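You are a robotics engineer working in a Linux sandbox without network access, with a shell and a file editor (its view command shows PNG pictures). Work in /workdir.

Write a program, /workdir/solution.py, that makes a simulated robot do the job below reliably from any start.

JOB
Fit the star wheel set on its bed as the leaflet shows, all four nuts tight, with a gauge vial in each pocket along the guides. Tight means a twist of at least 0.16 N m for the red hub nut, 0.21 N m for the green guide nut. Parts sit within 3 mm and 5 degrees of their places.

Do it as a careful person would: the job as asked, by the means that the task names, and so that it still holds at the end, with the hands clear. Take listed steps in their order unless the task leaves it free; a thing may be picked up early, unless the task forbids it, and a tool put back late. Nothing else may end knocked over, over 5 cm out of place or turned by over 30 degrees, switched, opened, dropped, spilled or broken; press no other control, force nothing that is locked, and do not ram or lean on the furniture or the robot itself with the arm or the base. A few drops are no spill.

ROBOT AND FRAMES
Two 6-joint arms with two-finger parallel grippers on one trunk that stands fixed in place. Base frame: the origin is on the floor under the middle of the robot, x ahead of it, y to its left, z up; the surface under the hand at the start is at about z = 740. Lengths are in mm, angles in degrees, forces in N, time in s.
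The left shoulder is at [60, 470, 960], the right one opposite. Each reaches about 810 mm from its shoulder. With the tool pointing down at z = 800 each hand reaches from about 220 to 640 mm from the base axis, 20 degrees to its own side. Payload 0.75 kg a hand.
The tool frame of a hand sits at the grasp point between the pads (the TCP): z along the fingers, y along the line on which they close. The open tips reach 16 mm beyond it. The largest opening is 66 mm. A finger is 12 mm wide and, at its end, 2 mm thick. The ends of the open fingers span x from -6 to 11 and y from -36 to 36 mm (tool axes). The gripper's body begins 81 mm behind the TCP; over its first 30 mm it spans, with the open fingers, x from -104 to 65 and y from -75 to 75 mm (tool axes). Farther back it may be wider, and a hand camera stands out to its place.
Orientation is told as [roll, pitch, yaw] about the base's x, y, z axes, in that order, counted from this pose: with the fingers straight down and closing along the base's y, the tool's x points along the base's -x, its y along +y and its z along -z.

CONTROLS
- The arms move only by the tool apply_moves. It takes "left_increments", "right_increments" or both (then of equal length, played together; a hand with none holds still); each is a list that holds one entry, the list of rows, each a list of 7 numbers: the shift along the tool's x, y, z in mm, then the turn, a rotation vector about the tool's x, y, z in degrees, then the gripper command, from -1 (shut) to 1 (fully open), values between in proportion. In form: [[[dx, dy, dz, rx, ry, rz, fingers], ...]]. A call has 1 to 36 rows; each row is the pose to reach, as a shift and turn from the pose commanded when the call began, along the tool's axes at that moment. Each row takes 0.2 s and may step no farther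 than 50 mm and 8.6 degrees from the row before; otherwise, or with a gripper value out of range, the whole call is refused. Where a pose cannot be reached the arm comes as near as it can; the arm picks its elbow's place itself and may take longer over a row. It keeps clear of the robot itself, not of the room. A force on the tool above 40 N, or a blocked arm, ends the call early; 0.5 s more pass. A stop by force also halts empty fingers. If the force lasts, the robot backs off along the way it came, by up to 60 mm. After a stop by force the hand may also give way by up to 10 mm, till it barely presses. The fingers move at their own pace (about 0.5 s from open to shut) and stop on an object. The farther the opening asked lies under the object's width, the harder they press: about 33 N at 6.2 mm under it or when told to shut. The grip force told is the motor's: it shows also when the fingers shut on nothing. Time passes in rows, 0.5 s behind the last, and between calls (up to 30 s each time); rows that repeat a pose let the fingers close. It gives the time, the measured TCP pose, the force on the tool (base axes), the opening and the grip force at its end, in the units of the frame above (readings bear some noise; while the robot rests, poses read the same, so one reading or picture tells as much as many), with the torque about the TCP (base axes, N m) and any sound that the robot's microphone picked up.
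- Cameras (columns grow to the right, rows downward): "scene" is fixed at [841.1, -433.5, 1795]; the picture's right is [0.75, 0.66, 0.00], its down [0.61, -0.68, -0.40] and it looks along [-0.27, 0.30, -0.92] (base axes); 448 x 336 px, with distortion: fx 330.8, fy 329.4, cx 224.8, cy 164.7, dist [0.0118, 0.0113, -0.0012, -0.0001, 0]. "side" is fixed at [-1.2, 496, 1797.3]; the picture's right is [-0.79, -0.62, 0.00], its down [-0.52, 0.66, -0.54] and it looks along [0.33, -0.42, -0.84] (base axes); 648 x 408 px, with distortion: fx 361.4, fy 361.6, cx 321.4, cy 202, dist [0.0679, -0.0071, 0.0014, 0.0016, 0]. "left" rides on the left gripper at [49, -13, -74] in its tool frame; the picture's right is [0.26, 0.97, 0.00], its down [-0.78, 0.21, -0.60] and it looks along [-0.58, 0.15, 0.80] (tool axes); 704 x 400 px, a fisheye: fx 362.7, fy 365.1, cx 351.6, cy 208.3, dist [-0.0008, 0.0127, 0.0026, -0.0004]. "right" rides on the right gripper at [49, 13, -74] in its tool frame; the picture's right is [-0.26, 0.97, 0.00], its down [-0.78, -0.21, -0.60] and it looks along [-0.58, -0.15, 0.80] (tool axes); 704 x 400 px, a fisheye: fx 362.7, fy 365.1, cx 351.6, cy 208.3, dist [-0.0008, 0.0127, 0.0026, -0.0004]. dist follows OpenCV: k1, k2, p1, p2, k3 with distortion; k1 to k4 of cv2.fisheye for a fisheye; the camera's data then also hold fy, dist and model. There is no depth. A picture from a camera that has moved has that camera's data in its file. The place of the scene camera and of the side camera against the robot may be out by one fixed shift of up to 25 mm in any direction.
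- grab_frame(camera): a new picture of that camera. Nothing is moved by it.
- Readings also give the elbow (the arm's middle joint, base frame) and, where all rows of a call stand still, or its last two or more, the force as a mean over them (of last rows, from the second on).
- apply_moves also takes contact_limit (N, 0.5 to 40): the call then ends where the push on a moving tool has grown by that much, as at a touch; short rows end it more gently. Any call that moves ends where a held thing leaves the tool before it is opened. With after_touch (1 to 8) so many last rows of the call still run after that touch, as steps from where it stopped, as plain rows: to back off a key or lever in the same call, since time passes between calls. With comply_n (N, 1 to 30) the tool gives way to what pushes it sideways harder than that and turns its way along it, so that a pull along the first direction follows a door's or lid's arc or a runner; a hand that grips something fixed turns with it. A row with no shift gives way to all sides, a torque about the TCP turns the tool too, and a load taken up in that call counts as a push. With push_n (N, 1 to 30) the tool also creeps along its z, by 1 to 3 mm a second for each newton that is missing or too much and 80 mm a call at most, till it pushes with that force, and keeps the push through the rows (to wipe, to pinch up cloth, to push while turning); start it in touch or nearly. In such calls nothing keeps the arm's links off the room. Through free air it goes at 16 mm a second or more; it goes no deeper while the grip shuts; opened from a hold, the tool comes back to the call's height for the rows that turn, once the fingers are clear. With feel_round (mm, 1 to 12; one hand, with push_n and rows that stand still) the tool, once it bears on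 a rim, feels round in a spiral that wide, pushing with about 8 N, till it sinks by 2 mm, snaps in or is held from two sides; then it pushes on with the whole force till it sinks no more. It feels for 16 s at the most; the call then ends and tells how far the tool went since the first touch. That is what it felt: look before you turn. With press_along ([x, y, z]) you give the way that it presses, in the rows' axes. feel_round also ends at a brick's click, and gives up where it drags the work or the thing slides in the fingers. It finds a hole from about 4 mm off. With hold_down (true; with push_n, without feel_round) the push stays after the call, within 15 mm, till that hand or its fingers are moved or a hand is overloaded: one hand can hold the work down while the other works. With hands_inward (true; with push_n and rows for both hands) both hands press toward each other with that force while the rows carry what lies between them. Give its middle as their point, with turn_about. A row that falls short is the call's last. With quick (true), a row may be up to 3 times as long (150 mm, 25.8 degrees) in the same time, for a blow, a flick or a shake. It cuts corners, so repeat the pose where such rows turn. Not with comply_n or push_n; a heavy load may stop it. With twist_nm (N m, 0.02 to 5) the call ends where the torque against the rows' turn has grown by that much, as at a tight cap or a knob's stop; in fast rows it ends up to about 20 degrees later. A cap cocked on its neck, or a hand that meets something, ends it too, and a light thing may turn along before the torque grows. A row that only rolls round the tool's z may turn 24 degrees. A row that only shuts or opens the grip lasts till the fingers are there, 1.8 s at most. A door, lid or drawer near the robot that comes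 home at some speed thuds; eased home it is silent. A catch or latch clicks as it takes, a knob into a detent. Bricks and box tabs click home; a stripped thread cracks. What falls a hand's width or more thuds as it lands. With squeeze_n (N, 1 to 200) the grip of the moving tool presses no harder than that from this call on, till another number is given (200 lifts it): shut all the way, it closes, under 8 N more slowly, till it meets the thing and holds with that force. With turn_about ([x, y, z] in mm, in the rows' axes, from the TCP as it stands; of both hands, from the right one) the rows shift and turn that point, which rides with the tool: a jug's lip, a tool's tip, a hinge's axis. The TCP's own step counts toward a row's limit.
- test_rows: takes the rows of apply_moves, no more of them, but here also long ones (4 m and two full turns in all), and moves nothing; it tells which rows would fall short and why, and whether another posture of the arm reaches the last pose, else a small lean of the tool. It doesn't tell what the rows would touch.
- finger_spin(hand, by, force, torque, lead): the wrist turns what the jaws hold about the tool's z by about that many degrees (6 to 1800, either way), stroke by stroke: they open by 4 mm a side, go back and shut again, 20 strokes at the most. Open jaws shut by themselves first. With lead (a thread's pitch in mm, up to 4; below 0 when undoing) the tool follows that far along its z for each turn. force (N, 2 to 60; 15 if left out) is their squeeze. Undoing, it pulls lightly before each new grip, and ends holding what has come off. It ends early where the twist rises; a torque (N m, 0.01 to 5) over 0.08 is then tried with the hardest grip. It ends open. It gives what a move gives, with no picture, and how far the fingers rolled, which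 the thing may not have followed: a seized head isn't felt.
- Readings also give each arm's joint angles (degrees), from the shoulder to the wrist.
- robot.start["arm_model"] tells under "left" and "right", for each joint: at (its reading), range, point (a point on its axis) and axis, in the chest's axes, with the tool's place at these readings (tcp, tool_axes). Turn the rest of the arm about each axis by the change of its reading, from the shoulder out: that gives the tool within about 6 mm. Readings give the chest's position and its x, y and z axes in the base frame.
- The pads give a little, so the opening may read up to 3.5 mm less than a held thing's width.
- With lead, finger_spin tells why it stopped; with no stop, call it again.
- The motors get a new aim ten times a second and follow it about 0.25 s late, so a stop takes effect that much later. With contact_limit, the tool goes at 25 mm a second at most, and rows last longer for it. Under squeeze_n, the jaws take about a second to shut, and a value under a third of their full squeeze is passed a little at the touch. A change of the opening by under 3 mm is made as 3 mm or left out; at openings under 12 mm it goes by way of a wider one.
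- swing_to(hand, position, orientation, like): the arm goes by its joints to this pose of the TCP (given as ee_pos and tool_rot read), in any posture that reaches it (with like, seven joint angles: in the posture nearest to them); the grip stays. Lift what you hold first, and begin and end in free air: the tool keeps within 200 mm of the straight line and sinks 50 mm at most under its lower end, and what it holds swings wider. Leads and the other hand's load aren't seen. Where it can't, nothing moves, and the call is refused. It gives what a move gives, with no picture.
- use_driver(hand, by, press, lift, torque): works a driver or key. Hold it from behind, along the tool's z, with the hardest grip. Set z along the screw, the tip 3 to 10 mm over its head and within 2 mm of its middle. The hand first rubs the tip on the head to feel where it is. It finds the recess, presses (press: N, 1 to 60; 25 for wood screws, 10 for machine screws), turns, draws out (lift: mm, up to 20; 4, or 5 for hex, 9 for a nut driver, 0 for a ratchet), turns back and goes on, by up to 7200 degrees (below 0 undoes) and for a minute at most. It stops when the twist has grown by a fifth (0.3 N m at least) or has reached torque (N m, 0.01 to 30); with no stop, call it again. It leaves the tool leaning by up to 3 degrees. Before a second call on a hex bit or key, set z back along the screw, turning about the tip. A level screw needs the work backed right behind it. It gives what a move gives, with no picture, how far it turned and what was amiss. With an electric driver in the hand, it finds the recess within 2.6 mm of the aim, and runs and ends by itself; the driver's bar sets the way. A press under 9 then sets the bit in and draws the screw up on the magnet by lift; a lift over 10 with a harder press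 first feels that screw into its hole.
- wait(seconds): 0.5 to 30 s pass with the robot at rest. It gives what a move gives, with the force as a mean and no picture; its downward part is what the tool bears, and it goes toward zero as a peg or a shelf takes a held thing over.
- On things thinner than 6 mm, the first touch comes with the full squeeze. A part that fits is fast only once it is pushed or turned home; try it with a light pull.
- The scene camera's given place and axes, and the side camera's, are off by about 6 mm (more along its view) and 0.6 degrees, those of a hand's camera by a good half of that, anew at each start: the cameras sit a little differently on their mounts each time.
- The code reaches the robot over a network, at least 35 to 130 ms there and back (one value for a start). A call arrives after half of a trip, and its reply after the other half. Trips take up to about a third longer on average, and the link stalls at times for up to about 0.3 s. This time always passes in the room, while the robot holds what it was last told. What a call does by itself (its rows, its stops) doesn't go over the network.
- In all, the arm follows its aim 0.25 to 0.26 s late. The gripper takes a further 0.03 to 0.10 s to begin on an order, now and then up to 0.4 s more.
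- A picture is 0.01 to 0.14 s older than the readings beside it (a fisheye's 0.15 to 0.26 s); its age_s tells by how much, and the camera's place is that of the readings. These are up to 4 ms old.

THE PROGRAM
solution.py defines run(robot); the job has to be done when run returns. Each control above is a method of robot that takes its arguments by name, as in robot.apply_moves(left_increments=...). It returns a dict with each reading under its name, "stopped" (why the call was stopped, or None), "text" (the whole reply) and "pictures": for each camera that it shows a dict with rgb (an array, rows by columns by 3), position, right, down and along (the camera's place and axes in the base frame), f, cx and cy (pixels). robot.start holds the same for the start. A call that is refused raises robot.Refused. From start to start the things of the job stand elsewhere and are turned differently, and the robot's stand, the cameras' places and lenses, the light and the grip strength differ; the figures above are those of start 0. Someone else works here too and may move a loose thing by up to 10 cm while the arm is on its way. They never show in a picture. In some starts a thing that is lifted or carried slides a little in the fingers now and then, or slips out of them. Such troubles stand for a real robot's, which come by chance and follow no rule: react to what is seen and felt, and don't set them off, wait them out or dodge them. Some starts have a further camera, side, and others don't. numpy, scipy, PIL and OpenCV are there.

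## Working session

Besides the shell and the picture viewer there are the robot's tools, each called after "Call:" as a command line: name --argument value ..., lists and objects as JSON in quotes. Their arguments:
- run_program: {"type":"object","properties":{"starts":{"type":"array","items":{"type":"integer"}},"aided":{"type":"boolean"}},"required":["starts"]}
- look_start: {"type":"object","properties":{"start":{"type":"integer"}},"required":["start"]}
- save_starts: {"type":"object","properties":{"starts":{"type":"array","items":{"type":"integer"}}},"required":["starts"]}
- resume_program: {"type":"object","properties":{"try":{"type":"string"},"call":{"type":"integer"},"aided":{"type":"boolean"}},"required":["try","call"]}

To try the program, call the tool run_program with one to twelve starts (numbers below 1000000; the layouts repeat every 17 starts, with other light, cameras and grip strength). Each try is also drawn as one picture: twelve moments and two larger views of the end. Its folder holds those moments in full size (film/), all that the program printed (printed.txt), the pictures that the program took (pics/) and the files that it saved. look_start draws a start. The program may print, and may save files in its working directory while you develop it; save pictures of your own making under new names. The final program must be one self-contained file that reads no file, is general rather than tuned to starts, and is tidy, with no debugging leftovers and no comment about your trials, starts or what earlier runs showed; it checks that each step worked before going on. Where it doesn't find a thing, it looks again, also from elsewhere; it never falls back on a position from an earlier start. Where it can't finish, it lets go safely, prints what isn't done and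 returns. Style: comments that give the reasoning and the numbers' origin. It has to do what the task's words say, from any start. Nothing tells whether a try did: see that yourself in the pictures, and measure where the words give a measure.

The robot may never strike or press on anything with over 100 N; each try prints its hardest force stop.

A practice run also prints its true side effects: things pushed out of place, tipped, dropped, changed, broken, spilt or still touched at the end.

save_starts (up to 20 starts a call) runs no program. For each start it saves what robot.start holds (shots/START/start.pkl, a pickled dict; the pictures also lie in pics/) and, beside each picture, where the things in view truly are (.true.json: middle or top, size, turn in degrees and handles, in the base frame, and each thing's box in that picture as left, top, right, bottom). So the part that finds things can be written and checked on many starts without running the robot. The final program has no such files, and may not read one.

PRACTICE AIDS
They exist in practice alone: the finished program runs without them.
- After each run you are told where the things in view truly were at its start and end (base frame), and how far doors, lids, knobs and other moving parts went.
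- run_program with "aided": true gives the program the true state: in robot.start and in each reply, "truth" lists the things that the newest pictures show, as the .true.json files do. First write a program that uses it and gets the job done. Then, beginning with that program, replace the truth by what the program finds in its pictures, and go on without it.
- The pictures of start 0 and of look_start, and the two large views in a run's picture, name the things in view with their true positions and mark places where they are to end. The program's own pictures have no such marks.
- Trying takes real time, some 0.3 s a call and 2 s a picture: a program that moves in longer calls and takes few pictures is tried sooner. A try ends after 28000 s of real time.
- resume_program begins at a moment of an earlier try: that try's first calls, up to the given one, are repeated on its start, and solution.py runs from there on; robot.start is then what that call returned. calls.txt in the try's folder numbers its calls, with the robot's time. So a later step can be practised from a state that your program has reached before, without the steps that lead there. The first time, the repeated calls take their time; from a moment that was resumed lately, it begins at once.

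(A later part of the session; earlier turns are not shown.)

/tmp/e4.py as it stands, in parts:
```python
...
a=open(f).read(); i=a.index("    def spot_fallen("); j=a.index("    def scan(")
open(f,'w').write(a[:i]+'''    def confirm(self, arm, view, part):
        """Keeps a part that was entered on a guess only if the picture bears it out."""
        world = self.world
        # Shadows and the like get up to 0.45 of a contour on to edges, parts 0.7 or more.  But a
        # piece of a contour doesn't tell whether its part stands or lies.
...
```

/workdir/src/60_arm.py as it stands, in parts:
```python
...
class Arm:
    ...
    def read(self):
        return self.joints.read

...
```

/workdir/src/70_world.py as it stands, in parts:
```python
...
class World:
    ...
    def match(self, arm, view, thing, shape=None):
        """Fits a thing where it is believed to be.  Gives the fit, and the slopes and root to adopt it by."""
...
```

Call:
run_program --starts '[103,108,107,116,111,114,115,117,118,112,106,105]' --aided true

```text
start 103: the program ran to its end; ended at 2838 s after 1766 calls; force stops 0; side effects: none; picture: runs/044_start103/film.png
truly, at the start (base frame, mm): shaft collar middle [330.0, -290.0, 746.0], turned 137.0 degrees; star wheel middle [684.0, -182.0, 751.0], turned -77.0 degrees; curved guide middle [564.0, 340.0, 745.0], turned -103.0 degrees; star wheel middle [659.0, -345.0, 751.0], turned 87.0 degrees; curved guide middle [720.0, 317.0, 745.0], turned -89.0 degrees; post spacer middle [465.0, -166.0, 746.0], turned -22.0 degrees; post spacer middle [396.0, -176.0, 746.0], turned -40.0 degrees; post spacer middle [531.0, -227.0, 746.0], turned -9.0 degrees; gauge vial middle [443.0, 139.0, 771.0], turned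 -119.0 degrees; gauge vial middle [528.0, -161.0, 771.0], turned -26.0 degrees; gauge vial middle [459.0, -94.0, 771.0], turned 80.0 degrees; gauge vial middle [404.0, -380.0, 771.0], turned -99.0 degrees; red hub nut middle [466.0, 20.0, 753.0], turned 56.0 degrees; green guide nut middle [325.0, 211.0, 753.0], turned -92.0 degrees; green guide nut middle [356.0, -52.0, 753.0], turned -117.0 degrees; green guide nut middle [372.0, 361.0, 753.0], turned 166.0 degrees
truly, at the end (base frame, mm): shaft collar middle [615.0, 29.0, 758.0], turned -159.0 degrees; star wheel middle [614.0, 30.0, 775.0], turned -90.0 degrees; curved guide middle [657.0, 30.0, 791.0], turned -90.0 degrees; star wheel middle [614.0, 30.0, 797.0], turned -180.0 degrees; curved guide middle [656.0, 29.0, 769.0], turned -90.0 degrees; post spacer middle [614.0, -57.0, 780.0], turned -51.0 degrees; post spacer middle [701.0, 30.0, 780.0], turned -37.0 degrees; gauge vial middle [443.0, 139.0, 771.0], turned -119.0 degrees; gauge vial middle [528.0, -161.0, 771.0], turned -26.0 degrees; gauge vial middle [459.0, -94.0, 771.0], turned 80.0 degrees; gauge vial middle [404.0, -380.0, 771.0], turned -99.0 degrees; red hub nut middle [466.0, 20.0, 753.0], turned 56.0 degrees; green guide nut middle [702.0, 30.0, 809.0], turned -43.0 degrees; green guide nut middle [356.0, -52.0, 753.0], turned -117.0 degrees; green guide nut middle [372.0, 361.0, 753.0], turned 166.0 degrees
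n91 the collar is not where it was
n762 the green nut does not get tight
n879 the green nut does not get tight
n999 the green nut does not get tight
n1116 the green nut does not get tight
n1239 the green nut does not get tight
n1367 the green nut does not get tight
n1499 the green nut does not get tight
n1632 the green nut does not get tight
n1763 the green nut does not get tight
not done: the middle green nut, the left green nut, the right green nut, the red nut, the vial at 22.5 degrees, the vial at -22.5 degrees, the vial at 67.5 degrees, the vial at -67.5 degrees

start 108: the program ran to its end; ended at 2325 s after 1306 calls; force stops 0; side effects: none; picture: runs/044_start108/film.png
truly, at the start (base frame, mm): shaft collar middle [370.0, -289.0, 746.0], turned -149.0 degrees; star wheel middle [693.0, -203.0, 751.0], turned -72.0 degrees; curved guide middle [586.0, 295.0, 745.0], turned -90.0 degrees; star wheel middle [637.0, -389.0, 751.0], turned -40.0 degrees; curved guide middle [708.0, 270.0, 745.0], turned -92.0 degrees; post spacer middle [516.0, -120.0, 746.0], turned 58.0 degrees; post spacer middle [351.0, -86.0, 746.0], turned 105.0 degrees; post spacer middle [576.0, -230.0, 746.0], turned 11.0 degrees; gauge vial middle [374.0, 325.0, 771.0], turned -131.0 degrees; gauge vial middle [537.0, -175.0, 771.0], turned -12.0 degrees; gauge vial middle [449.0, -28.0, 771.0], turned 39.0 degrees; gauge vial middle [373.0, 113.0, 771.0], turned -22.0 degrees; red hub nut middle [502.0, -270.0, 753.0], turned 71.0 degrees; green guide nut middle [393.0, 380.0, 753.0], turned 72.0 degrees; green guide nut middle [442.0, 286.0, 753.0], turned 28.0 degrees; green guide nut middle [426.0, 98.0, 753.0], turned 152.0 degrees
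truly, at the end (base frame, mm): shaft collar middle [613.0, 30.0, 758.0], turned 178.0 degrees; star wheel middle [614.0, 30.0, 797.0], turned -89.0 degrees; curved guide middle [656.0, 30.0, 791.0], turned -90.0 degrees; star wheel middle [614.0, 30.0, 775.0], turned 1.0 degrees; curved guide middle [656.0, 29.0, 769.0], turned -90.0 degrees; post spacer middle [614.0, 117.0, 780.0], turned 106.0 degrees; post spacer middle [614.0, -57.0, 780.0], turned 39.0 degrees; gauge vial middle [636.0, 83.0, 783.0], turned 147.0 degrees; gauge vial middle [638.0, -23.0, 783.0], turned -94.0 degrees; gauge vial middle [668.0, 52.0, 783.0], turned 95.0 degrees; gauge vial middle [667.0, 8.0, 783.0], turned -2.0 degrees; red hub nut middle [614.0, 30.0, 821.0], turned 96.0 degrees; green guide nut middle [614.0, -58.0, 809.0], turned 45.0 degrees; green guide nut middle [614.0, 117.0, 809.0], turned -51.0 degrees; green guide nut middle [702.0, 30.0, 809.0], turned -161.0 degrees
n809 the green nut is not where it was

start 107: the program ran to its end; ended at 2197 s after 1261 calls; force stops 0; side effects: none; picture: runs/044_start107/film.png
truly, at the start (base frame, mm): shaft collar middle [321.0, -123.0, 746.0], turned 65.0 degrees; star wheel middle [663.0, -204.0, 751.0], turned -75.0 degrees; curved guide middle [515.0, 285.0, 745.0], turned -96.0 degrees; star wheel middle [510.0, -403.0, 751.0], turned 102.0 degrees; curved guide middle [672.0, 301.0, 745.0], turned -97.0 degrees; post spacer middle [345.0, 160.0, 746.0], turned -115.0 degrees; post spacer middle [395.0, -2.0, 746.0], turned 138.0 degrees; post spacer middle [346.0, -307.0, 746.0], turned 121.0 degrees; gauge vial middle [444.0, -79.0, 771.0], turned -114.0 degrees; gauge vial middle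 [285.0, 214.0, 771.0], turned -58.0 degrees; gauge vial middle [320.0, 8.0, 771.0], turned 119.0 degrees; gauge vial middle [292.0, -322.0, 771.0], turned -107.0 degrees; red hub nut middle [537.0, -160.0, 753.0], turned 15.0 degrees; green guide nut middle [408.0, 87.0, 753.0], turned 110.0 degrees; green guide nut middle [417.0, 445.0, 753.0], turned -92.0 degrees; green guide nut middle [455.0, 145.0, 753.0], turned 57.0 degrees
truly, at the end (base frame, mm): shaft collar middle [564.0, 29.0, 758.0], turned -56.0 degrees; star wheel middle [564.0, 30.0, 775.0], turned -89.0 degrees; curved guide middle [606.0, 29.0, 769.0], turned -90.0 degrees; star wheel middle [564.0, 30.0, 797.0], turned -89.0 degrees; curved guide middle [606.0, 30.0, 791.0], turned -90.0 degrees; post spacer middle [565.0, 117.0, 780.0], turned -107.0 degrees; post spacer middle [651.0, 29.0, 780.0], turned -132.0 degrees; post spacer middle [564.0, -58.0, 780.0], turned 66.0 degrees; gauge vial middle [618.0, 52.0, 783.0], turned -100.0 degrees; gauge vial middle [618.0, 8.0, 783.0], turned -109.0 degrees; gauge vial middle [587.0, 83.0, 783.0], turned 141.0 degrees; gauge vial middle [587.0, -22.0, 783.0], turned -13.0 degrees; red hub nut middle [564.0, 30.0, 821.0], turned 45.0 degrees; green guide nut middle [564.0, 117.0, 809.0], turned 127.0 degrees; green guide nut middle [564.0, -58.0, 809.0], turned 104.0 degrees; green guide nut middle [652.0, 30.0, 809.0], turned 65.0 degrees
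n93 the collar is not where it was

start 116: the program ran to its end; ended at 2337 s after 1360 calls; force stops 0; side effects: none; picture: runs/044_start116/film.png
truly, at the start (base frame, mm): shaft collar middle [455.0, -159.0, 746.0], turned -68.0 degrees; star wheel middle [736.0, -281.0, 751.0], turned -104.0 degrees; curved guide middle [536.0, 295.0, 745.0], turned -90.0 degrees; star wheel middle [534.0, -321.0, 751.0], turned -110.0 degrees; curved guide middle [671.0, 307.0, 745.0], turned -95.0 degrees; post spacer middle [415.0, -216.0, 746.0], turned 85.0 degrees; post spacer middle [545.0, -185.0, 746.0], turned -115.0 degrees; post spacer middle [423.0, -99.0, 746.0], turned -26.0 degrees; gauge vial middle [341.0, 6.0, 771.0], turned 77.0 degrees; gauge vial middle [376.0, 154.0, 771.0], turned 94.0 degrees; gauge vial middle [372.0, 255.0, 771.0], turned 153.0 degrees; gauge vial middle [429.0, 174.0, 771.0], turned -93.0 degrees; red hub nut middle [347.0, -231.0, 753.0], turned -121.0 degrees; green guide nut middle [288.0, 295.0, 753.0], turned 53.0 degrees; green guide nut middle [350.0, 349.0, 753.0], turned -161.0 degrees; green guide nut middle [439.0, 65.0, 753.0], turned 94.0 degrees
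truly, at the end (base frame, mm): shaft collar middle [564.0, 29.0, 758.0], turned -159.0 degrees; star wheel middle [564.0, 30.0, 775.0], turned -90.0 degrees; curved guide middle [606.0, 30.0, 769.0], turned -90.0 degrees; star wheel middle [564.0, 30.0, 797.0], turned 180.0 degrees; curved guide middle [606.0, 29.0, 791.0], turned -90.0 degrees; post spacer middle [564.0, 117.0, 780.0], turned 135.0 degrees; post spacer middle [564.0, -57.0, 780.0], turned -103.0 degrees; post spacer middle [651.0, 30.0, 780.0], turned -21.0 degrees; gauge vial middle [618.0, 53.0, 783.0], turned 107.0 degrees; gauge vial middle [617.0, 8.0, 783.0], turned 62.0 degrees; gauge vial middle [586.0, -23.0, 783.0], turned 17.0 degrees; gauge vial middle [585.0, 83.0, 783.0], turned -85.0 degrees; red hub nut middle [564.0, 30.0, 821.0], turned 169.0 degrees; green guide nut middle [564.0, -58.0, 809.0], turned 104.0 degrees; green guide nut middle [651.0, 30.0, 809.0], turned -115.0 degrees; green guide nut middle [564.0, 117.0, 809.0], turned 67.0 degrees
n170 the lower guide has shifted in the fingers

start 111: the program ran to its end; ended at 2375 s after 1366 calls; force stops 0; side effects: none; picture: runs/044_start111/film.png
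truly, at the start (base frame, mm): shaft collar middle [451.0, -139.0, 746.0], turned 90.0 degrees; star wheel middle [686.0, -201.0, 751.0], turned -77.0 degrees; curved guide middle [568.0, 315.0, 745.0], turned -92.0 degrees; star wheel middle [633.0, -384.0, 751.0], turned 155.0 degrees; curved guide middle [714.0, 288.0, 745.0], turned -87.0 degrees; post spacer middle [512.0, -145.0, 746.0], turned 150.0 degrees; post spacer middle [361.0, -297.0, 746.0], turned -31.0 degrees; post spacer middle [487.0, -265.0, 746.0], turned -116.0 degrees; gauge vial middle [318.0, 256.0, 771.0], turned -126.0 degrees; gauge vial middle [567.0, -164.0, 771.0], turned 177.0 degrees; gauge vial middle [467.0, -3.0, 771.0], turned -28.0 degrees; gauge vial middle [324.0, -205.0, 771.0], turned 92.0 degrees; red hub nut middle [476.0, -206.0, 753.0], turned -21.0 degrees; green guide nut middle [399.0, 98.0, 753.0], turned 41.0 degrees; green guide nut middle [330.0, 159.0, 753.0], turned -63.0 degrees; green guide nut middle [423.0, 199.0, 753.0], turned 62.0 degrees
truly, at the end (base frame, mm): shaft collar middle [614.0, 31.0, 758.0], turned 99.0 degrees; star wheel middle [614.0, 30.0, 797.0], turned -87.0 degrees; curved guide middle [657.0, 30.0, 791.0], turned -90.0 degrees; star wheel middle [614.0, 30.0, 775.0], turned -178.0 degrees; curved guide middle [656.0, 30.0, 769.0], turned -90.0 degrees; post spacer middle [614.0, 117.0, 780.0], turned -136.0 degrees; post spacer middle [614.0, -58.0, 780.0], turned -120.0 degrees; post spacer middle [702.0, 30.0, 780.0], turned -35.0 degrees; gauge vial middle [634.0, 85.0, 783.0], turned -37.0 degrees; gauge vial middle [638.0, -22.0, 783.0], turned 108.0 degrees; gauge vial middle [668.0, 9.0, 783.0], turned 46.0 degrees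; gauge vial middle [667.0, 53.0, 783.0], turned 136.0 degrees; red hub nut middle [614.0, 30.0, 821.0], turned -15.0 degrees; green guide nut middle [701.0, 30.0, 809.0], turned 134.0 degrees; green guide nut middle [614.0, -58.0, 809.0], turned -106.0 degrees; green guide nut middle [614.0, 117.0, 809.0], turned 68.0 degrees
n1306 the vial at -67.5 degrees sticks 3 mm above its seat
n1314 the vial at -67.5 degrees sticks 3 mm above its seat

start 114: the program ran to its end; ended at 2328 s after 1339 calls; force stops 0; side effects: none; picture: runs/044_start114/film.png
truly, at the start (base frame, mm): shaft collar middle [397.0, -308.0, 746.0], turned 38.0 degrees; star wheel middle [697.0, -207.0, 751.0], turned -83.0 degrees; curved guide middle [586.0, 295.0, 745.0], turned -90.0 degrees; star wheel middle [722.0, -396.0, 751.0], turned 2.0 degrees; curved guide middle [728.0, 319.0, 745.0], turned -90.0 degrees; post spacer middle [476.0, -22.0, 746.0], turned -148.0 degrees; post spacer middle [520.0, -430.0, 746.0], turned -166.0 degrees; post spacer middle [517.0, -260.0, 746.0], turned 122.0 degrees; gauge vial middle [388.0, 257.0, 771.0], turned 62.0 degrees; gauge vial middle [355.0, 135.0, 771.0], turned -115.0 degrees; gauge vial middle [467.0, 207.0, 771.0], turned -93.0 degrees; gauge vial middle [432.0, 112.0, 771.0], turned 28.0 degrees; red hub nut middle [589.0, -448.0, 753.0], turned 12.0 degrees; green guide nut middle [424.0, 317.0, 753.0], turned -146.0 degrees; green guide nut middle [426.0, 43.0, 753.0], turned 147.0 degrees; green guide nut middle [327.0, 307.0, 753.0], turned 150.0 degrees
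truly, at the end (base frame, mm): shaft collar middle [614.0, 29.0, 758.0], turned 92.0 degrees; star wheel middle [614.0, 30.0, 775.0], turned -90.0 degrees; curved guide middle [656.0, 30.0, 791.0], turned -90.0 degrees; star wheel middle [614.0, 30.0, 797.0], turned 0.0 degrees; curved guide middle [657.0, 29.0, 769.0], turned -90.0 degrees; post spacer middle [702.0, 30.0, 780.0], turned -175.0 degrees; post spacer middle [615.0, 117.0, 780.0], turned -101.0 degrees; post spacer middle [614.0, -58.0, 780.0], turned 105.0 degrees; gauge vial middle [637.0, -24.0, 783.0], turned 89.0 degrees; gauge vial middle [668.0, 51.0, 783.0], turned -101.0 degrees; gauge vial middle [637.0, 83.0, 783.0], turned -112.0 degrees; gauge vial middle [666.0, 7.0, 783.0], turned 56.0 degrees; red hub nut middle [614.0, 30.0, 821.0], turned 42.0 degrees; green guide nut middle [702.0, 30.0, 809.0], turned -105.0 degrees; green guide nut middle [614.0, 117.0, 809.0], turned 128.0 degrees; green guide nut middle [614.0, -58.0, 809.0], turned -6.0 degrees
n419 the left arm was stopped: stopped in row 5 (left hand): the held thing left the tool; the commanded pose is now the measured one

start 115: the program ran to its end; ended at 2156 s after 1261 calls; force stops 0; side effects: none; picture: runs/044_start115/film.png
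truly, at the start (base frame, mm): shaft collar middle [461.0, 31.0, 746.0], turned 96.0 degrees; star wheel middle [652.0, -188.0, 751.0], turned 146.0 degrees; curved guide middle [570.0, 327.0, 745.0], turned -86.0 degrees; star wheel middle [618.0, -421.0, 751.0], turned 145.0 degrees; curved guide middle [710.0, 277.0, 745.0], turned -88.0 degrees; post spacer middle [440.0, -51.0, 746.0], turned 58.0 degrees; post spacer middle [400.0, 9.0, 746.0], turned -84.0 degrees; post spacer middle [408.0, -340.0, 746.0], turned -145.0 degrees; gauge vial middle [412.0, 183.0, 771.0], turned -38.0 degrees; gauge vial middle [423.0, 341.0, 771.0], turned 151.0 degrees; gauge vial middle [379.0, 113.0, 771.0], turned 73.0 degrees; gauge vial middle [441.0, -139.0, 771.0], turned 6.0 degrees; red hub nut middle [517.0, -267.0, 753.0], turned -83.0 degrees; green guide nut middle [535.0, 512.0, 753.0], turned 176.0 degrees; green guide nut middle [486.0, 190.0, 753.0], turned -74.0 degrees; green guide nut middle [339.0, 242.0, 753.0], turned 155.0 degrees
truly, at the end (base frame, mm): shaft collar middle [613.0, 30.0, 758.0], turned 81.0 degrees; star wheel middle [614.0, 30.0, 797.0], turned 180.0 degrees; curved guide middle [656.0, 30.0, 791.0], turned -90.0 degrees; star wheel middle [614.0, 30.0, 775.0], turned 180.0 degrees; curved guide middle [657.0, 30.0, 769.0], turned -90.0 degrees; post spacer middle [701.0, 30.0, 780.0], turned 79.0 degrees; post spacer middle [614.0, 117.0, 780.0], turned -65.0 degrees; post spacer middle [614.0, -58.0, 780.0], turned 139.0 degrees; gauge vial middle [668.0, 7.0, 783.0], turned -23.0 degrees; gauge vial middle [636.0, -22.0, 783.0], turned 161.0 degrees; gauge vial middle [636.0, 84.0, 783.0], turned 65.0 degrees; gauge vial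 middle [668.0, 52.0, 783.0], turned 17.0 degrees; red hub nut middle [614.0, 30.0, 821.0], turned -72.0 degrees; green guide nut middle [701.0, 30.0, 809.0], turned 134.0 degrees; green guide nut middle [614.0, 117.0, 809.0], turned -114.0 degrees; green guide nut middle [614.0, -58.0, 809.0], turned 166.0 degrees
n1213 the left arm cannot go there: it found no way there; nothing moved

start 117: the program ran to its end; ended at 2594 s after 1487 calls; force stops 0; side effects: none; picture: runs/044_start117/film.png
truly, at the start (base frame, mm): shaft collar middle [323.0, -42.0, 746.0], turned -135.0 degrees; star wheel middle [642.0, -176.0, 751.0], turned -58.0 degrees; curved guide middle [558.0, 291.0, 745.0], turned 92.0 degrees; star wheel middle [722.0, -395.0, 751.0], turned -92.0 degrees; curved guide middle [733.0, 325.0, 745.0], turned -89.0 degrees; post spacer middle [506.0, -277.0, 746.0], turned -152.0 degrees; post spacer middle [371.0, -226.0, 746.0], turned 115.0 degrees; post spacer middle [508.0, -234.0, 746.0], turned 54.0 degrees; gauge vial middle [427.0, 369.0, 771.0], turned 65.0 degrees; gauge vial middle [490.0, -113.0, 771.0], turned -103.0 degrees; gauge vial middle [486.0, -5.0, 771.0], turned 136.0 degrees; gauge vial middle [503.0, -184.0, 771.0], turned 31.0 degrees; red hub nut middle [358.0, -340.0, 753.0], turned 114.0 degrees; green guide nut middle [322.0, 88.0, 753.0], turned 141.0 degrees; green guide nut middle [407.0, 151.0, 753.0], turned 147.0 degrees; green guide nut middle [500.0, 431.0, 753.0], turned 67.0 degrees
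truly, at the end (base frame, mm): shaft collar middle [614.0, 30.0, 758.0], turned -36.0 degrees; star wheel middle [614.0, 30.0, 797.0], turned 3.0 degrees; curved guide middle [656.0, 30.0, 791.0], turned -90.0 degrees; star wheel middle [614.0, 30.0, 775.0], turned -87.0 degrees; curved guide middle [655.0, 30.0, 769.0], turned -90.0 degrees; post spacer middle [702.0, 30.0, 780.0], turned -84.0 degrees; post spacer middle [614.0, 117.0, 780.0], turned 166.0 degrees; post spacer middle [614.0, -58.0, 780.0], turned 36.0 degrees; gauge vial middle [634.0, 84.0, 783.0], turned -20.0 degrees; gauge vial middle [667.0, 54.0, 783.0], turned -105.0 degrees; gauge vial middle [668.0, 10.0, 783.0], turned -135.0 degrees; gauge vial middle [640.0, -22.0, 783.0], turned 124.0 degrees; red hub nut middle [614.0, 30.0, 821.0], turned 42.0 degrees; green guide nut middle [702.0, 30.0, 809.0], turned -163.0 degrees; green guide nut middle [614.0, 117.0, 809.0], turned 128.0 degrees; green guide nut middle [614.0, -58.0, 809.0], turned -133.0 degrees
n167 the lower guide has shifted in the fingers
n191 the guide is not where it was
n621 the middle green nut has shifted in the fingers

start 118: the program ran to its end; ended at 2348 s after 1322 calls; force stops 0; side effects: none; picture: runs/044_start118/film.png
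truly, at the start (base frame, mm): shaft collar middle [339.0, -182.0, 746.0], turned -82.0 degrees; star wheel middle [676.0, -229.0, 751.0], turned -93.0 degrees; curved guide middle [574.0, 281.0, 745.0], turned -90.0 degrees; star wheel middle [637.0, -354.0, 751.0], turned -127.0 degrees; curved guide middle [717.0, 300.0, 745.0], turned -97.0 degrees; post spacer middle [492.0, -345.0, 746.0], turned -68.0 degrees; post spacer middle [508.0, -222.0, 746.0], turned -54.0 degrees; post spacer middle [436.0, -402.0, 746.0], turned -18.0 degrees; gauge vial middle [470.0, -90.0, 771.0], turned -156.0 degrees; gauge vial middle [474.0, 51.0, 771.0], turned 46.0 degrees; gauge vial middle [483.0, 170.0, 771.0], turned 167.0 degrees; gauge vial middle [395.0, 52.0, 771.0], turned 83.0 degrees; red hub nut middle [488.0, -156.0, 753.0], turned -64.0 degrees; green guide nut middle [486.0, 254.0, 753.0], turned -92.0 degrees; green guide nut middle [424.0, 353.0, 753.0], turned 56.0 degrees; green guide nut middle [372.0, 133.0, 753.0], turned 67.0 degrees
truly, at the end (base frame, mm): star wheel middle [614.0, 30.0, 797.0], turned -90.0 degrees; curved guide middle [656.0, 31.0, 791.0], turned -90.0 degrees; star wheel middle [614.0, 30.0, 775.0], turned -90.0 degrees; curved guide middle [656.0, 30.0, 769.0], turned -90.0 degrees; post spacer middle [702.0, 30.0, 780.0], turned -37.0 degrees; post spacer middle [614.0, -57.0, 780.0], turned -21.0 degrees; post spacer middle [614.0, 118.0, 780.0], turned 50.0 degrees; gauge vial middle [667.0, 51.0, 783.0], turned -134.0 degrees; gauge vial middle [637.0, 82.0, 783.0], turned 61.0 degrees; gauge vial middle [667.0, 8.0, 783.0], turned 161.0 degrees; gauge vial middle [637.0, -23.0, 783.0], turned 80.0 degrees; red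 hub nut middle [614.0, 30.0, 821.0], turned -80.0 degrees; green guide nut middle [702.0, 30.0, 809.0], turned -104.0 degrees; green guide nut middle [614.0, -58.0, 809.0], turned 105.0 degrees; green guide nut middle [614.0, 117.0, 809.0], turned 67.0 degrees

start 112: the program ran to its end; ended at 2328 s after 1330 calls; force stops 0; side effects: none; picture: runs/044_start112/film.png
truly, at the start (base frame, mm): shaft collar middle [484.0, -145.0, 746.0], turned -6.0 degrees; star wheel middle [650.0, -208.0, 751.0], turned -84.0 degrees; curved guide middle [582.0, 288.0, 745.0], turned -92.0 degrees; star wheel middle [406.0, -378.0, 751.0], turned 158.0 degrees; curved guide middle [713.0, 285.0, 745.0], turned -87.0 degrees; post spacer middle [496.0, -266.0, 746.0], turned -164.0 degrees; post spacer middle [383.0, -209.0, 746.0], turned 123.0 degrees; post spacer middle [536.0, -169.0, 746.0], turned 171.0 degrees; gauge vial middle [579.0, 507.0, 771.0], turned -30.0 degrees; gauge vial middle [386.0, 63.0, 771.0], turned -42.0 degrees; gauge vial middle [420.0, -44.0, 771.0], turned -151.0 degrees; gauge vial middle [341.0, -74.0, 771.0], turned 58.0 degrees; red hub nut middle [415.0, -145.0, 753.0], turned 130.0 degrees; green guide nut middle [483.0, 252.0, 753.0], turned -129.0 degrees; green guide nut middle [423.0, 294.0, 753.0], turned 108.0 degrees; green guide nut middle [477.0, 114.0, 753.0], turned -109.0 degrees
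truly, at the end (base frame, mm): shaft collar middle [614.0, 31.0, 758.0], turned -83.0 degrees; star wheel middle [614.0, 30.0, 775.0], turned -91.0 degrees; curved guide middle [656.0, 30.0, 791.0], turned -90.0 degrees; star wheel middle [614.0, 30.0, 797.0], turned -90.0 degrees; curved guide middle [657.0, 29.0, 769.0], turned -90.0 degrees; post spacer middle [702.0, 30.0, 780.0], turned -72.0 degrees; post spacer middle [615.0, -58.0, 780.0], turned 99.0 degrees; post spacer middle [615.0, 117.0, 780.0], turned -128.0 degrees; gauge vial middle [667.0, 8.0, 783.0], turned -59.0 degrees; gauge vial middle [636.0, -24.0, 783.0], turned -74.0 degrees; gauge vial middle [668.0, 52.0, 783.0], turned -86.0 degrees; gauge vial middle [637.0, 82.0, 783.0], turned 89.0 degrees; red hub nut middle [614.0, 30.0, 821.0], turned 102.0 degrees; green guide nut middle [614.0, 117.0, 809.0], turned -172.0 degrees; green guide nut middle [614.0, -58.0, 809.0], turned 108.0 degrees; green guide nut middle [702.0, 30.0, 809.0], turned -103.0 degrees

start 106: the program ran to its end; ended at 2385 s after 1336 calls; force stops 0; side effects: none; picture: runs/044_start106/film.png
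truly, at the start (base frame, mm): shaft collar middle [458.0, 223.0, 746.0], turned 94.0 degrees; star wheel middle [701.0, -238.0, 751.0], turned -97.0 degrees; curved guide middle [519.0, 360.0, 745.0], turned -9.0 degrees; star wheel middle [584.0, -287.0, 751.0], turned -133.0 degrees; curved guide middle [713.0, 311.0, 745.0], turned -93.0 degrees; post spacer middle [447.0, -41.0, 746.0], turned 74.0 degrees; post spacer middle [392.0, -329.0, 746.0], turned 3.0 degrees; post spacer middle [455.0, -324.0, 746.0], turned 127.0 degrees; gauge vial middle [611.0, 198.0, 771.0], turned 125.0 degrees; gauge vial middle [392.0, -190.0, 771.0], turned -29.0 degrees; gauge vial middle [506.0, -145.0, 771.0], turned -77.0 degrees; gauge vial middle [478.0, -90.0, 771.0], turned 118.0 degrees; red hub nut middle [358.0, 28.0, 753.0], turned -173.0 degrees; green guide nut middle [542.0, 227.0, 753.0], turned 21.0 degrees; green guide nut middle [334.0, 95.0, 753.0], turned 26.0 degrees; green guide nut middle [333.0, 293.0, 753.0], turned -80.0 degrees
truly, at the end (base frame, mm): shaft collar middle [614.0, 30.0, 758.0], turned 91.0 degrees; star wheel middle [614.0, 30.0, 797.0], turned -89.0 degrees; curved guide middle [656.0, 30.0, 791.0], turned -90.0 degrees; star wheel middle [614.0, 30.0, 775.0], turned -89.0 degrees; curved guide middle [657.0, 30.0, 769.0], turned -90.0 degrees; post spacer middle [701.0, 30.0, 780.0], turned 139.0 degrees; post spacer middle [615.0, 118.0, 780.0], turned 66.0 degrees; post spacer middle [614.0, -58.0, 780.0], turned 61.0 degrees; gauge vial middle [637.0, 83.0, 783.0], turned 124.0 degrees; gauge vial middle [668.0, 52.0, 783.0], turned -10.0 degrees; gauge vial middle [638.0, -23.0, 783.0], turned -167.0 degrees; gauge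 vial middle [667.0, 8.0, 783.0], turned -177.0 degrees; red hub nut middle [614.0, 30.0, 821.0], turned -99.0 degrees; green guide nut middle [701.0, 30.0, 809.0], turned 19.0 degrees; green guide nut middle [614.0, 117.0, 809.0], turned 6.0 degrees; green guide nut middle [614.0, -58.0, 809.0], turned -78.0 degrees

start 105: the program ran to its end; ended at 2293 s after 1258 calls; force stops 0; side effects: none; picture: runs/044_start105/film.png
truly, at the start (base frame, mm): shaft collar middle [350.0, -188.0, 746.0], turned -24.0 degrees; star wheel middle [615.0, -187.0, 751.0], turned -76.0 degrees; curved guide middle [490.0, 297.0, 745.0], turned -86.0 degrees; star wheel middle [674.0, -350.0, 751.0], turned 1.0 degrees; curved guide middle [667.0, 315.0, 745.0], turned -92.0 degrees; post spacer middle [292.0, -312.0, 746.0], turned -12.0 degrees; post spacer middle [429.0, -412.0, 746.0], turned -59.0 degrees; post spacer middle [322.0, -269.0, 746.0], turned 36.0 degrees; gauge vial middle [365.0, 157.0, 771.0], turned 9.0 degrees; gauge vial middle [410.0, 104.0, 771.0], turned 149.0 degrees; gauge vial middle [394.0, -10.0, 771.0], turned -22.0 degrees; gauge vial middle [445.0, -95.0, 771.0], turned -76.0 degrees; red hub nut middle [389.0, -110.0, 753.0], turned 179.0 degrees; green guide nut middle [349.0, 236.0, 753.0], turned -129.0 degrees; green guide nut middle [302.0, 83.0, 753.0], turned -86.0 degrees; green guide nut middle [411.0, 448.0, 753.0], turned -67.0 degrees
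truly, at the end (base frame, mm): star wheel middle [564.0, 30.0, 775.0], turned -91.0 degrees; curved guide middle [607.0, 30.0, 791.0], turned -90.0 degrees; star wheel middle [564.0, 30.0, 797.0], turned -1.0 degrees; curved guide middle [606.0, 30.0, 769.0], turned -90.0 degrees; post spacer middle [564.0, -57.0, 780.0], turned -69.0 degrees; post spacer middle [564.0, 117.0, 780.0], turned 83.0 degrees; gauge vial middle [617.0, 8.0, 783.0], turned -15.0 degrees; gauge vial middle [586.0, 83.0, 783.0], turned 161.0 degrees; gauge vial middle [585.0, -24.0, 783.0], turned -34.0 degrees; gauge vial middle [618.0, 52.0, 783.0], turned -65.0 degrees; red hub nut middle [564.0, 30.0, 821.0], turned -162.0 degrees; green guide nut middle [651.0, 30.0, 809.0], turned -52.0 degrees; green guide nut middle [564.0, 117.0, 809.0], turned -55.0 degrees; green guide nut middle [564.0, -58.0, 809.0], turned 106.0 degrees
```

```bash
cd /workdir; cat tools/o.sh; grep -n "TIGHT\|TROUBLE\|BEARINGS" runs/044_start103/out.txt | cut -c1-220 | head -12; awk '/^TIGHT/{c++} c==2' runs/044_start103/out.txt | cut -c1-150 | head -70
```

```text
# o.sh run start from [to] : compact log from the first line matching 'from'
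awk -v a="$3" -v b="${4:-ZZZZ}" 'p&&$0~b{exit} $0~a{p=1} /^Traceback/{exit} p{print}' runs/$1_start$2/out.txt | grep -v checkpoint | sed 's/ w [0-9.]*$//; s/tilt //; s/ q1 / /; s/^ *//; s/rel //; s/-0\.0 /0 /g; s/ 0\.0/ 0/g; s/\[0\.0/[0/g; s/-0\.0\]/0]/g'
27:BEARINGS t136 17 [618.3 29.5 751.7] -0.2 ['[-0.9 -0.1 -0.3 2.5 -1.6 -4.2]', '[-0.4 -0.0 0.2 0.6 -0.1 -1.4]']
32:TROUBLE 91 the collar is not where it was
312:TIGHT n563 green nut left stance (-9, 59) [-33.3 67.7 38.9 -2.0 16.1 3.9] (803.0, -31.0)
334:TIGHT n665 green nut left stance (-3, 60) [-33.3 70.3 35.8 -2.3 15.7 4.1] (796.0, -22.0)
370:TROUBLE 762 the green nut does not get tight
371:TIGHT n765 green nut left stance (-8, 59) [-33.3 68.5 38.9 -2.4 15.3 4.3] (796.0, -42.0)
378:TIGHT n792 green nut left stance (-4, 60) [-33.3 70.1 36.2 -2.6 15.6 4.3] (796.0, -42.0)
408:TROUBLE 879 the green nut does not get tight
409:TIGHT n882 green nut left stance (-8, 59) [-33.3 68.4 39.0 -2.7 15.2 4.5] (796.0, -42.0)
416:TIGHT n909 green nut left stance (-4, 60) [-33.3 70.3 35.7 -2.3 16.0 4.0] (796.0, -42.0)
448:TROUBLE 999 the green nut does not get tight
449:TIGHT n1002 green nut left stance (-8, 59) [-33.3 68.6 38.7 -2.3 15.4 4.1] (796.0, -42.0)
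TIGHT n665 green nut left stance (-3, 60) [-33.3 70.3 35.8 -2.3 15.7 4.1] (796.0, -22.0)
  L1 n668 t1027 (796.0, -22.0) h 0.2 ye -2 [-39.8 -0.6 44.0] 
  EMB [-3.3 1.3 -0.8] a2 ph10 y-22 w34.8 f-10 q70.3,7,15
  L1 n674 t1036 (796.0, -22.0) h 0.2 ye -0 [-39.6 -0.4 44.6] 
  EMB [-3.0 0.7 0.6] a2 ph11 y-22 w34.8 f-9 q70.1,6,15
  L1 n680 t1045 (796.0, -22.0) h 0.3 ye -1 [-39.7 1.3 44.0] 
  EMB [-2.7 0.1 1.0] a2 ph11 y-22 w34.8 f-7 q70.1,7,15
     shut [-2.1 -0.2 1.6] a2 ph10 y-22 w25.2 f-9 q70.2,8,15
     end [-2.1 -0.6 1.6] a-6 ph10 y-30 w25.2 f-10 q70.2,-36,14
  L1 n689 t1059 (796.0, -30.0) h 0.3 ye -1 [-39.1 -0.8 45.0] 
  EMB [-3.7 0.4 -0.3] a2 ph3 y-30 w34.1 f-10 q70.0,6,15
  L1 n695 t1068 (796.0, -30.0) h 0.3 ye -0 [-40.0 0.3 44.6] 
  EMB [-3.6 0.4 0.2] a2 ph3 y-30 w34.1 f-10 q69.9,6,15
  L1 n701 t1077 (796.0, -30.0) h 0.3 ye -1 [-39.1 -0.4 44.3] 
  EMB [-3.4 0.5 -0.7] a2 ph3 y-30 w34.3 f-11 q70.1,6,15
  L1 n707 t1085 (796.0, -30.0) h 0.4 ye -1 [-39.6 -0.5 44.1] 
  EMB [-3.9 0.6 -1.1] a2 ph3 y-30 w34.3 f-10 q69.9,6,15
  L1 n713 t1094 (796.0, -30.0) h 0.4 ye -1 [-39.8 -0.8 44.4] 
  EMB [-3.7 0.6 -1.1] a2 ph3 y-30 w34.3 f-10 q70.1,6,15
  L1 n719 t1103 (796.0, -30.0) h 0.4 ye -1 [-39.5 -0.8 44.4] 
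  EMB [-3.3 1.0 -1.0] a2 ph2 y-30 w34.1 f-10 q70.2,7,15
  L1 n725 t1112 (796.0, -30.0) h 0.4 ye -0 [-39.0 0.3 44.6] 
  EMB [-3.2 0.6 0.5] a2 ph2 y-30 w34.3 f-7 q70.0,7,15
  L1 n731 t1121 (796.0, -30.0) h 0.4 ye -0 [-39.6 -0.4 44.3] 
  EMB [-3.6 0.2 -0.7] a2 ph3 y-30 w34.1 f-11 q70.0,6,15
  L1 n737 t1129 (796.0, -30.0) h 0.4 ye -2 [-39.3 1.7 44.3] 
  EMB [-2.7 0.2 0.8] a2 ph2 y-30 w34.1 f6 q70.1,7,15
     shut [-2.9 0.5 0.1] a2 ph2 y-30 w24.7 f-1 q70.2,7,15
     end [-2.9 -0.4 0.1] a-5 ph3 y-37 w24.7 f-8 q70.2,-33,14
  L1 n747 t1145 (796.0, -37.0) h 0.4 ye 0 [-39.1 -1.0 44.3] 
  EMB [-2.9 1.0 -0.3] a2 ph-5 y-37 w34.6 f-10 q70.4,7,16
     shut [-2.6 0.9 -0.3] a2 ph-4 y-37 w24.7 f-9 q70.5,6,16
     end [-2.5 0.4 0.2] a-6 ph-2 y-42 w24.7 f2 q70.5,-32,15
  L1 n756 t1159 (796.0, -42.0) h 0.4 ye 1 [-39.5 -0.1 44.7] 
  EMB [-3.3 1.4 0.1] a2 ph-10 y-42 w34.6 f-8 q70.1,7,15
  L1 n762 t1168 (796.0, -42.0) h 0.4 ye 0 [-39.7 0.2 43.9] 
TROUBLE 762 the green nut does not get tight
```

```bash
cd /workdir && for s in 108 107 116 111 114 115 117 118 112 106 105; do echo $s $(grep "TIGHTENED" runs/044_start$s/out.txt | awk '{print $2,$NF}' | tr '\n' ' ') EMB $(grep -c EMB runs/044_start$s/out.txt) $(grep REVIEW runs/044_start$s/out.txt) $(grep BEARINGS runs/044_start$s/out.txt | cut -c1-150); done
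```

```text
108 t1008 -6 t1330 -21 t1723 -32 t2065 0 EMB 13 REVIEW [] BEARINGS t119 17 [617.2 26.6 751.8] -0.5 ['[-1.6 0.0 -0.1 4.0 -1.6 -1.9]', '[0.4 0.2 0.4 -2.6 0.5 -4.4]']
107 t961 -16 t1260 -15 t1597 -28 t1949 0 EMB 12 REVIEW [] BEARINGS t140 17 [563.7 31.3 751.8] 0.3 ['[0.6 -0.0 0.1 -0.8 1.8 3.2]', '[0.9 0.0 0.1 -2.0 -0.8 -0.0]']
116 t1050 -19 t1365 -16 t1696 -28 t2072 0 EMB 13 REVIEW [] BEARINGS t143 17 [560.2 25.0 751.7] -0.7 ['[-0.4 -0.2 0.1 -0.8 -0.2 -2.3]', '[-0.6 -0.4 0.1 0.6 2.2 -2.6]']
111 t994 -6 t1322 -20 t1661 -25 t2025 0 EMB 11 REVIEW [] BEARINGS t138 17 [612.2 37.7 751.6] 0.7 ['[0.2 -0.1 0.1 1.2 1.8 2.5]', '[-0.2 0.0 0.1 2.8 -0.7 -1.0]']
114 t1021 -71 t1343 -20 t1705 -29 t2068 0 EMB 13 REVIEW [] BEARINGS t140 17 [615.5 36.5 751.8] 0.3 ['[-0.7 -0.0 -0.4 3.5 0.9 -0.3]', '[-0.4 -0.2 -0.3 2.5 -0.3 1.3]']
115 t908 -15 t1199 -21 t1531 -30 t1886 0 EMB 14 REVIEW [] BEARINGS t136 17 [608.8 30.7 751.6] 0.0 ['[0.2 -0.1 -0.2 -0.5 1.9 -3.0]', '[-0.4 -0.2 0.0 1.8 1.5 -0.9]']
117 t1214 -7 t1544 -20 t1913 -28 t2279 0 EMB 13 REVIEW [] BEARINGS t141 17 [615.0 29.7 751.6] 0.1 ['[-0.5 -0.1 -0.6 2.1 0.9 -0.3]', '[0.9 0.2 0.0 -2.7 -0.2 -1.5]']
118 t1036 -10 t1365 -20 t1725 -30 t2088 0 EMB 13 REVIEW [] BEARINGS t138 17 [614.0 28.6 751.8] -0.1 ['[0.3 -0.3 0.3 -0.9 0.6 3.1]', '[1.0 -0.1 -0.1 -3.3 0.1 3.6]']
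112 t1049 -7 t1363 -21 t1714 -30 t2066 -1 EMB 12 REVIEW [] BEARINGS t139 17 [617.9 32.1 751.8] 0.3 ['[0.2 -0.4 0.2 0.2 -0.2 -0.4]', '[0.8 0.1 -0.2 -1.7 -1.6 -0.7]']
106 t1042 -5 t1356 -22 t1726 -32 t2070 0 EMB 13 REVIEW [] BEARINGS t140 17 [616.9 28.1 751.7] -0.0 ['[0.7 -0.3 0.1 -2.3 -0.4 -0.8]', '[0.4 -0.3 0.1 -1.1 -1.2 -2.6]']
105 t1001 -16 t1333 -19 t1690 -26 t2034 -1 EMB 11 REVIEW [] BEARINGS t129 17 [564.2 26.3 751.8] -0.5 ['[0.3 -0.1 -0.2 -2.8 -1.1 -0.4]', '[-0.7 -0.3 -0.1 1.3 1.8 1.5]']
```

```bash
cd /workdir && cat > /tmp/tw.py <<'EOF'
import glob,re,numpy as np
rows=[]
for f in sorted(glob.glob('runs/0[2-4]*_start*/out.txt')):
    L=open(f).read().split('\n'); emb=None
    for i,l in enumerate(L):
        m=re.match(r'\s+(EMB|shut|end) \[(\S+) (\S+) (\S+)\] a(\S+) ph(\S+) y(\S+) w(\S+) f(\S+) q(\S+),(\S+),(\S+)',l)
        if not m: continue
        v=[float(x) for x in m.groups()[1:]]
        if m[1]=='EMB': emb=v
        elif m[1]=='shut': sh=v
        elif emb and sh[6]<30 and emb[0]<1.5: rows.append((emb[0],f[5:17],emb[2],emb[4],sh[6],v[6],sh[3]-v[3],(sh[5]-v[5]+180)%360-180,emb[10]))
for r in sorted(rows)[:60]: print('ahead %.1f %s up %.1f ph %.0f w %.1f -> %.1f hand %.0f nut %.0f bend %.0f'%r)
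EOF
python /tmp/tw.py; for s in 108 111 114 115 117 118 112 106; do grep "^TIGHT n" runs/044_start$s/out.txt | sed -n 2p | cut -c1-100; done
```

```text
ahead -3.0 044_start103 up 2.5 ph -10 w 25.0 -> 24.7 hand 9 nut 1 bend 15
ahead -2.9 044_start103 up -0.3 ph -5 w 24.7 -> 24.7 hand 8 nut 5 bend 16
ahead -2.9 044_start103 up 0.8 ph -9 w 25.2 -> 24.7 hand 9 nut 0 bend 16
ahead -2.7 044_start103 up 0.8 ph 2 w 24.7 -> 24.7 hand 7 nut 7 bend 15
ahead -2.7 044_start103 up 1.0 ph 11 w 25.2 -> 25.2 hand 8 nut 8 bend 15
ahead -1.6 044_start108 up 0.2 ph -8 w 25.1 -> 24.8 hand 7 nut 0 bend 12
ahead -1.5 044_start108 up 0.5 ph -0 w 24.8 -> 24.8 hand 7 nut 5 bend 12
ahead -1.5 044_start108 up 0.9 ph -8 w 25.1 -> 24.8 hand 7 nut 0 bend 11
ahead -1.4 039_start34/ up -0.9 ph -11 w 25.4 -> 24.7 hand 15 nut 3 bend 19
ahead -1.1 036_start4/o up -1.0 ph 2 w 24.8 -> 24.8 hand 0 nut 0 bend 11
ahead -1.1 044_start108 up 0.5 ph -6 w 25.1 -> 24.8 hand 7 nut 2 bend 12
ahead -0.9 036_start4/o up -0.7 ph 3 w 24.8 -> 24.8 hand 0 nut 0 bend 11
ahead -0.9 041_start53/ up -1.4 ph -11 w 25.7 -> 25.0 hand 14 nut 3 bend 17
ahead -0.8 036_start4/o up -1.5 ph 2 w 24.8 -> 24.8 hand 0 nut 0 bend 11
ahead -0.8 036_start4/o up -1.2 ph 2 w 24.8 -> 24.8 hand 0 nut 0 bend 11
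ahead -0.8 041_start53/ up -0.1 ph -14 w 26.1 -> 25.0 hand 14 nut 0 bend 17
ahead -0.8 041_start55/ up -0.9 ph -5 w 24.8 -> 24.8 hand 7 nut 6 bend 10
ahead -0.7 036_start4/o up -1.1 ph 6 w 25.0 -> 25.0 hand 0 nut 0 bend 12
ahead -0.7 036_start4/o up -0.4 ph 2 w 24.8 -> 24.8 hand 0 nut 0 bend 11
ahead -0.7 036_start4/o up -0.3 ph 2 w 24.8 -> 24.8 hand 0 nut 0 bend 11
ahead -0.7 041_start55/ up -1.0 ph -12 w 25.5 -> 24.8 hand 7 nut 0 bend 10
ahead -0.5 036_start4/o up -1.4 ph 8 w 25.2 -> 25.1 hand 2 nut 2 bend 11
ahead -0.5 041_start55/ up -0.1 ph -12 w 25.9 -> 24.8 hand 8 nut 0 bend 10
ahead -0.4 036_start4/o up -1.4 ph 1 w 24.8 -> 24.8 hand 0 nut 0 bend 12
ahead -0.4 036_start4/o up -1.3 ph 6 w 25.1 -> 24.9 hand 2 nut 1 bend 12
ahead -0.4 036_start4/o up -0.2 ph 2 w 24.8 -> 24.8 hand 0 nut 0 bend 11
ahead -0.4 039_start34/ up 1.4 ph -14 w 26.2 -> 24.7 hand 15 nut 1 bend 20
ahead -0.4 041_start53/ up 0.8 ph -15 w 26.1 -> 25.0 hand 14 nut 0 bend 17
ahead -0.4 041_start55/ up -0.1 ph -11 w 25.5 -> 24.8 hand 8 nut 1 bend 10
ahead -0.4 044_start106 up 0.1 ph -9 w 25.4 -> 24.8 hand 6 nut 0 bend 8
ahead -0.4 044_start111 up 0.2 ph -15 w 25.9 -> 24.6 hand 14 nut 1 bend 18
ahead -0.3 036_start4/o up -1.5 ph 2 w 24.8 -> 24.8 hand 0 nut 0 bend 11
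ahead -0.3 036_start4/o up -1.4 ph 6 w 25.1 -> 25.1 hand 0 nut 0 bend 11
ahead -0.3 036_start4/o up -1.2 ph 4 w 24.9 -> 24.9 hand 0 nut 0 bend 11
ahead -0.3 039_start34/ up 0.7 ph -15 w 25.9 -> 24.7 hand 16 nut 1 bend 19
ahead -0.2 036_start4/o up -0.7 ph 9 w 25.4 -> 25.4 hand 5 nut 6 bend 11
ahead -0.2 044_start118 up -0.1 ph -11 w 25.4 -> 24.8 hand 13 nut 1 bend 16
ahead -0.1 036_start4/o up -1.4 ph 6 w 25.2 -> 25.2 hand 1 nut 0 bend 12
ahead -0.1 036_start4/o up -0.4 ph 7 w 25.3 -> 25.3 hand 1 nut 1 bend 12
ahead -0.1 041_start59/ up -1.4 ph -14 w 26.0 -> 24.6 hand 14 nut 1 bend 17
ahead -0.0 036_start4/o up -0.8 ph 4 w 24.9 -> 24.9 hand 0 nut 0 bend 12
ahead -0.0 036_start4/o up 0.9 ph 2 w 24.9 -> 24.9 hand 0 nut 0 bend 13
ahead -0.0 044_start114 up -0.2 ph -13 w 25.7 -> 24.6 hand 16 nut 0 bend 17
ahead 0.1 036_start4/o up -1.2 ph 6 w 25.0 -> 25.0 hand 0 nut 0 bend 11
ahead 0.2 036_start4/o up -0.8 ph 5 w 25.0 -> 25.0 hand 0 nut 0 bend 12
ahead 0.3 039_start45/ up -2.6 ph -13 w 25.6 -> 24.7 hand 13 nut 0 bend 18
ahead 0.3 044_start106 up -0.9 ph -9 w 25.4 -> 25.0 hand 6 nut 0 bend 8
ahead 0.3 044_start118 up -0.2 ph -12 w 26.0 -> 24.8 hand 12 nut 0 bend 16
ahead 0.4 039_start50/ up 0.5 ph -10 w 25.4 -> 24.6 hand 14 nut 4 bend 15
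ahead 0.4 041_start59/ up 0.9 ph -15 w 26.6 -> 24.9 hand 14 nut 0 bend 16
ahead 0.4 044_start114 up -0.2 ph -14 w 25.7 -> 24.6 hand 14 nut 1 bend 17
ahead 0.4 044_start117 up -1.2 ph -10 w 25.5 -> 24.8 hand 9 nut 1 bend 14
ahead 0.4 044_start118 up 0.3 ph -6 w 25.2 -> 24.8 hand 12 nut 5 bend 15
ahead 0.5 036_start4/o up 0.4 ph 5 w 25.2 -> 25.1 hand 1 nut 1 bend 11
ahead 0.5 036_start4/o up 0.7 ph 2 w 24.9 -> 24.9 hand 1 nut 0 bend 12
ahead 0.5 044_start112 up 0.8 ph -10 w 25.5 -> 24.7 hand 8 nut 1 bend 12
ahead 0.6 044_start106 up -0.8 ph -3 w 25.0 -> 24.8 hand 6 nut 5 bend 9
ahead 0.7 036_start4/o up 1.3 ph 3 w 24.9 -> 24.9 hand 0 nut 0 bend 12
ahead 0.7 044_start112 up 0.4 ph -9 w 25.2 -> 24.7 hand 7 nut 2 bend 11
ahead 0.8 039_start50/ up 1.3 ph -13 w 26.1 -> 24.6 hand 14 nut 1 bend 16
TIGHT n610 green nut left stance (-1, 62) [-32.8 70.1 37.3 -4.9 12.2 2.7] (796.0, -153.0)
TIGHT n626 green nut left stance (1, 56) [-34.3 70.3 33.0 -1.2 18.8 -2.6] (796.0, 137.0)
TIGHT n652 green nut left stance (1, 57) [-33.4 69.9 34.3 -3.7 18.0 0.4] (796.0, -99.0)
TIGHT n570 green nut left stance (1, 57) [-34.9 69.9 34.7 1.2 16.6 2.4] (796.0, 141.0)
TIGHT n758 green nut left stance (1, 59) [-33.7 69.9 35.9 -2.4 14.6 0.9] (796.0, -158.0)
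TIGHT n644 green nut left stance (1, 58) [-35.1 70.1 35.2 1.7 16.0 -3.9] (796.0, -98.0)
TIGHT n662 green nut left stance (1, 61) [-34.5 70.2 36.9 0.9 12.0 -0.4] (796.0, -100.0)
TIGHT n632 green nut left stance (1, 63) [-35.3 70.3 38.1 4.2 9.1 -0.9] (796.0, 25.0)
```

```bash
cd /workdir && cat > /tmp/tw2.py <<'EOF'
import glob,re,numpy as np
for f in sorted(glob.glob('runs/044_start*/out.txt')):
    L=open(f).read().split('\n'); out=[]; k=0; cur=None
    for l in L:
        m=re.match(r'TIGHT n\d+ (\w+) nut \w+ stance \((\S+), (\S+)\).*\((\S+), (\S+)\)$',l)
        if m:
            k+=1
            if k%2==0: y0=float(m[5]); cur=[f'{m[1][0]}{m[2]}:']; last=y0
        m=re.match(r'\s+L1 n\d+ t\d+ \((\S+), (\S+)\)',l)
        if m and cur is not None:
            d=(last-float(m[2])+180)%360-180; last=float(m[2]); cur.append('%.0f'%d)
        if 'TIGHTENED' in l and cur: out.append(cur[0]+' '.join(cur[2:])+' ='+l.split()[-1]); cur=None
    print(f[14:17],' | '.join(out))
EOF
python /tmp/tw2.py
```

```text
103 
105 g9:10 1 0 =-16 | g9:15 0 0 =-19 | g9:18 1 0 =-26 | r9:1 0 =-1
106 g1:6 0 0 1 =-5 | g9:15 0 1 =-22 | g9:20 6 1 1 =-32 | r9:0 0 =0
107 g9:11 0 0 =-16 | g9:10 0 0 =-15 | g9:18 0 1 =-28 | r9:12 0 0 =0
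108 g-1:6 2 0 0 =-6 | g9:13 1 0 =-21 | g9:16 10 1 2 =-32 | r9:0 0 =0
111 g1:2 1 =-6 | g9:12 1 0 =-20 | g9:15 2 0 =-25 | r9:9 0 0 =0
112 g1:2 1 0 =-7 | g9:14 1 1 =-21 | g9:15 3 2 1 =-30 | r9:0 0 =-1
114 g1:5 0 1 =-71 | g9:13 0 1 =-20 | g9:10 14 0 1 =-29 | r9:9 0 0 =0
115 g1:0 5 0 2 =-15 | g9:13 1 1 =-21 | g9:16 5 0 1 =-30 | r9:8 0 0 =0
116 g8:11 2 1 =-19 | g9:11 1 0 =-16 | g9:20 1 1 =-28 | r9:6 5 0 0 =0
117 g1:4 1 0 =-7 | g9:13 0 1 =-20 | g9:16 7 1 0 =-28 | r8:9 0 0 =0
118 g1:5 1 0 =-10 | g9:13 1 1 =-20 | g9:18 5 1 1 =-30 | r9:11 0 0 =0
```

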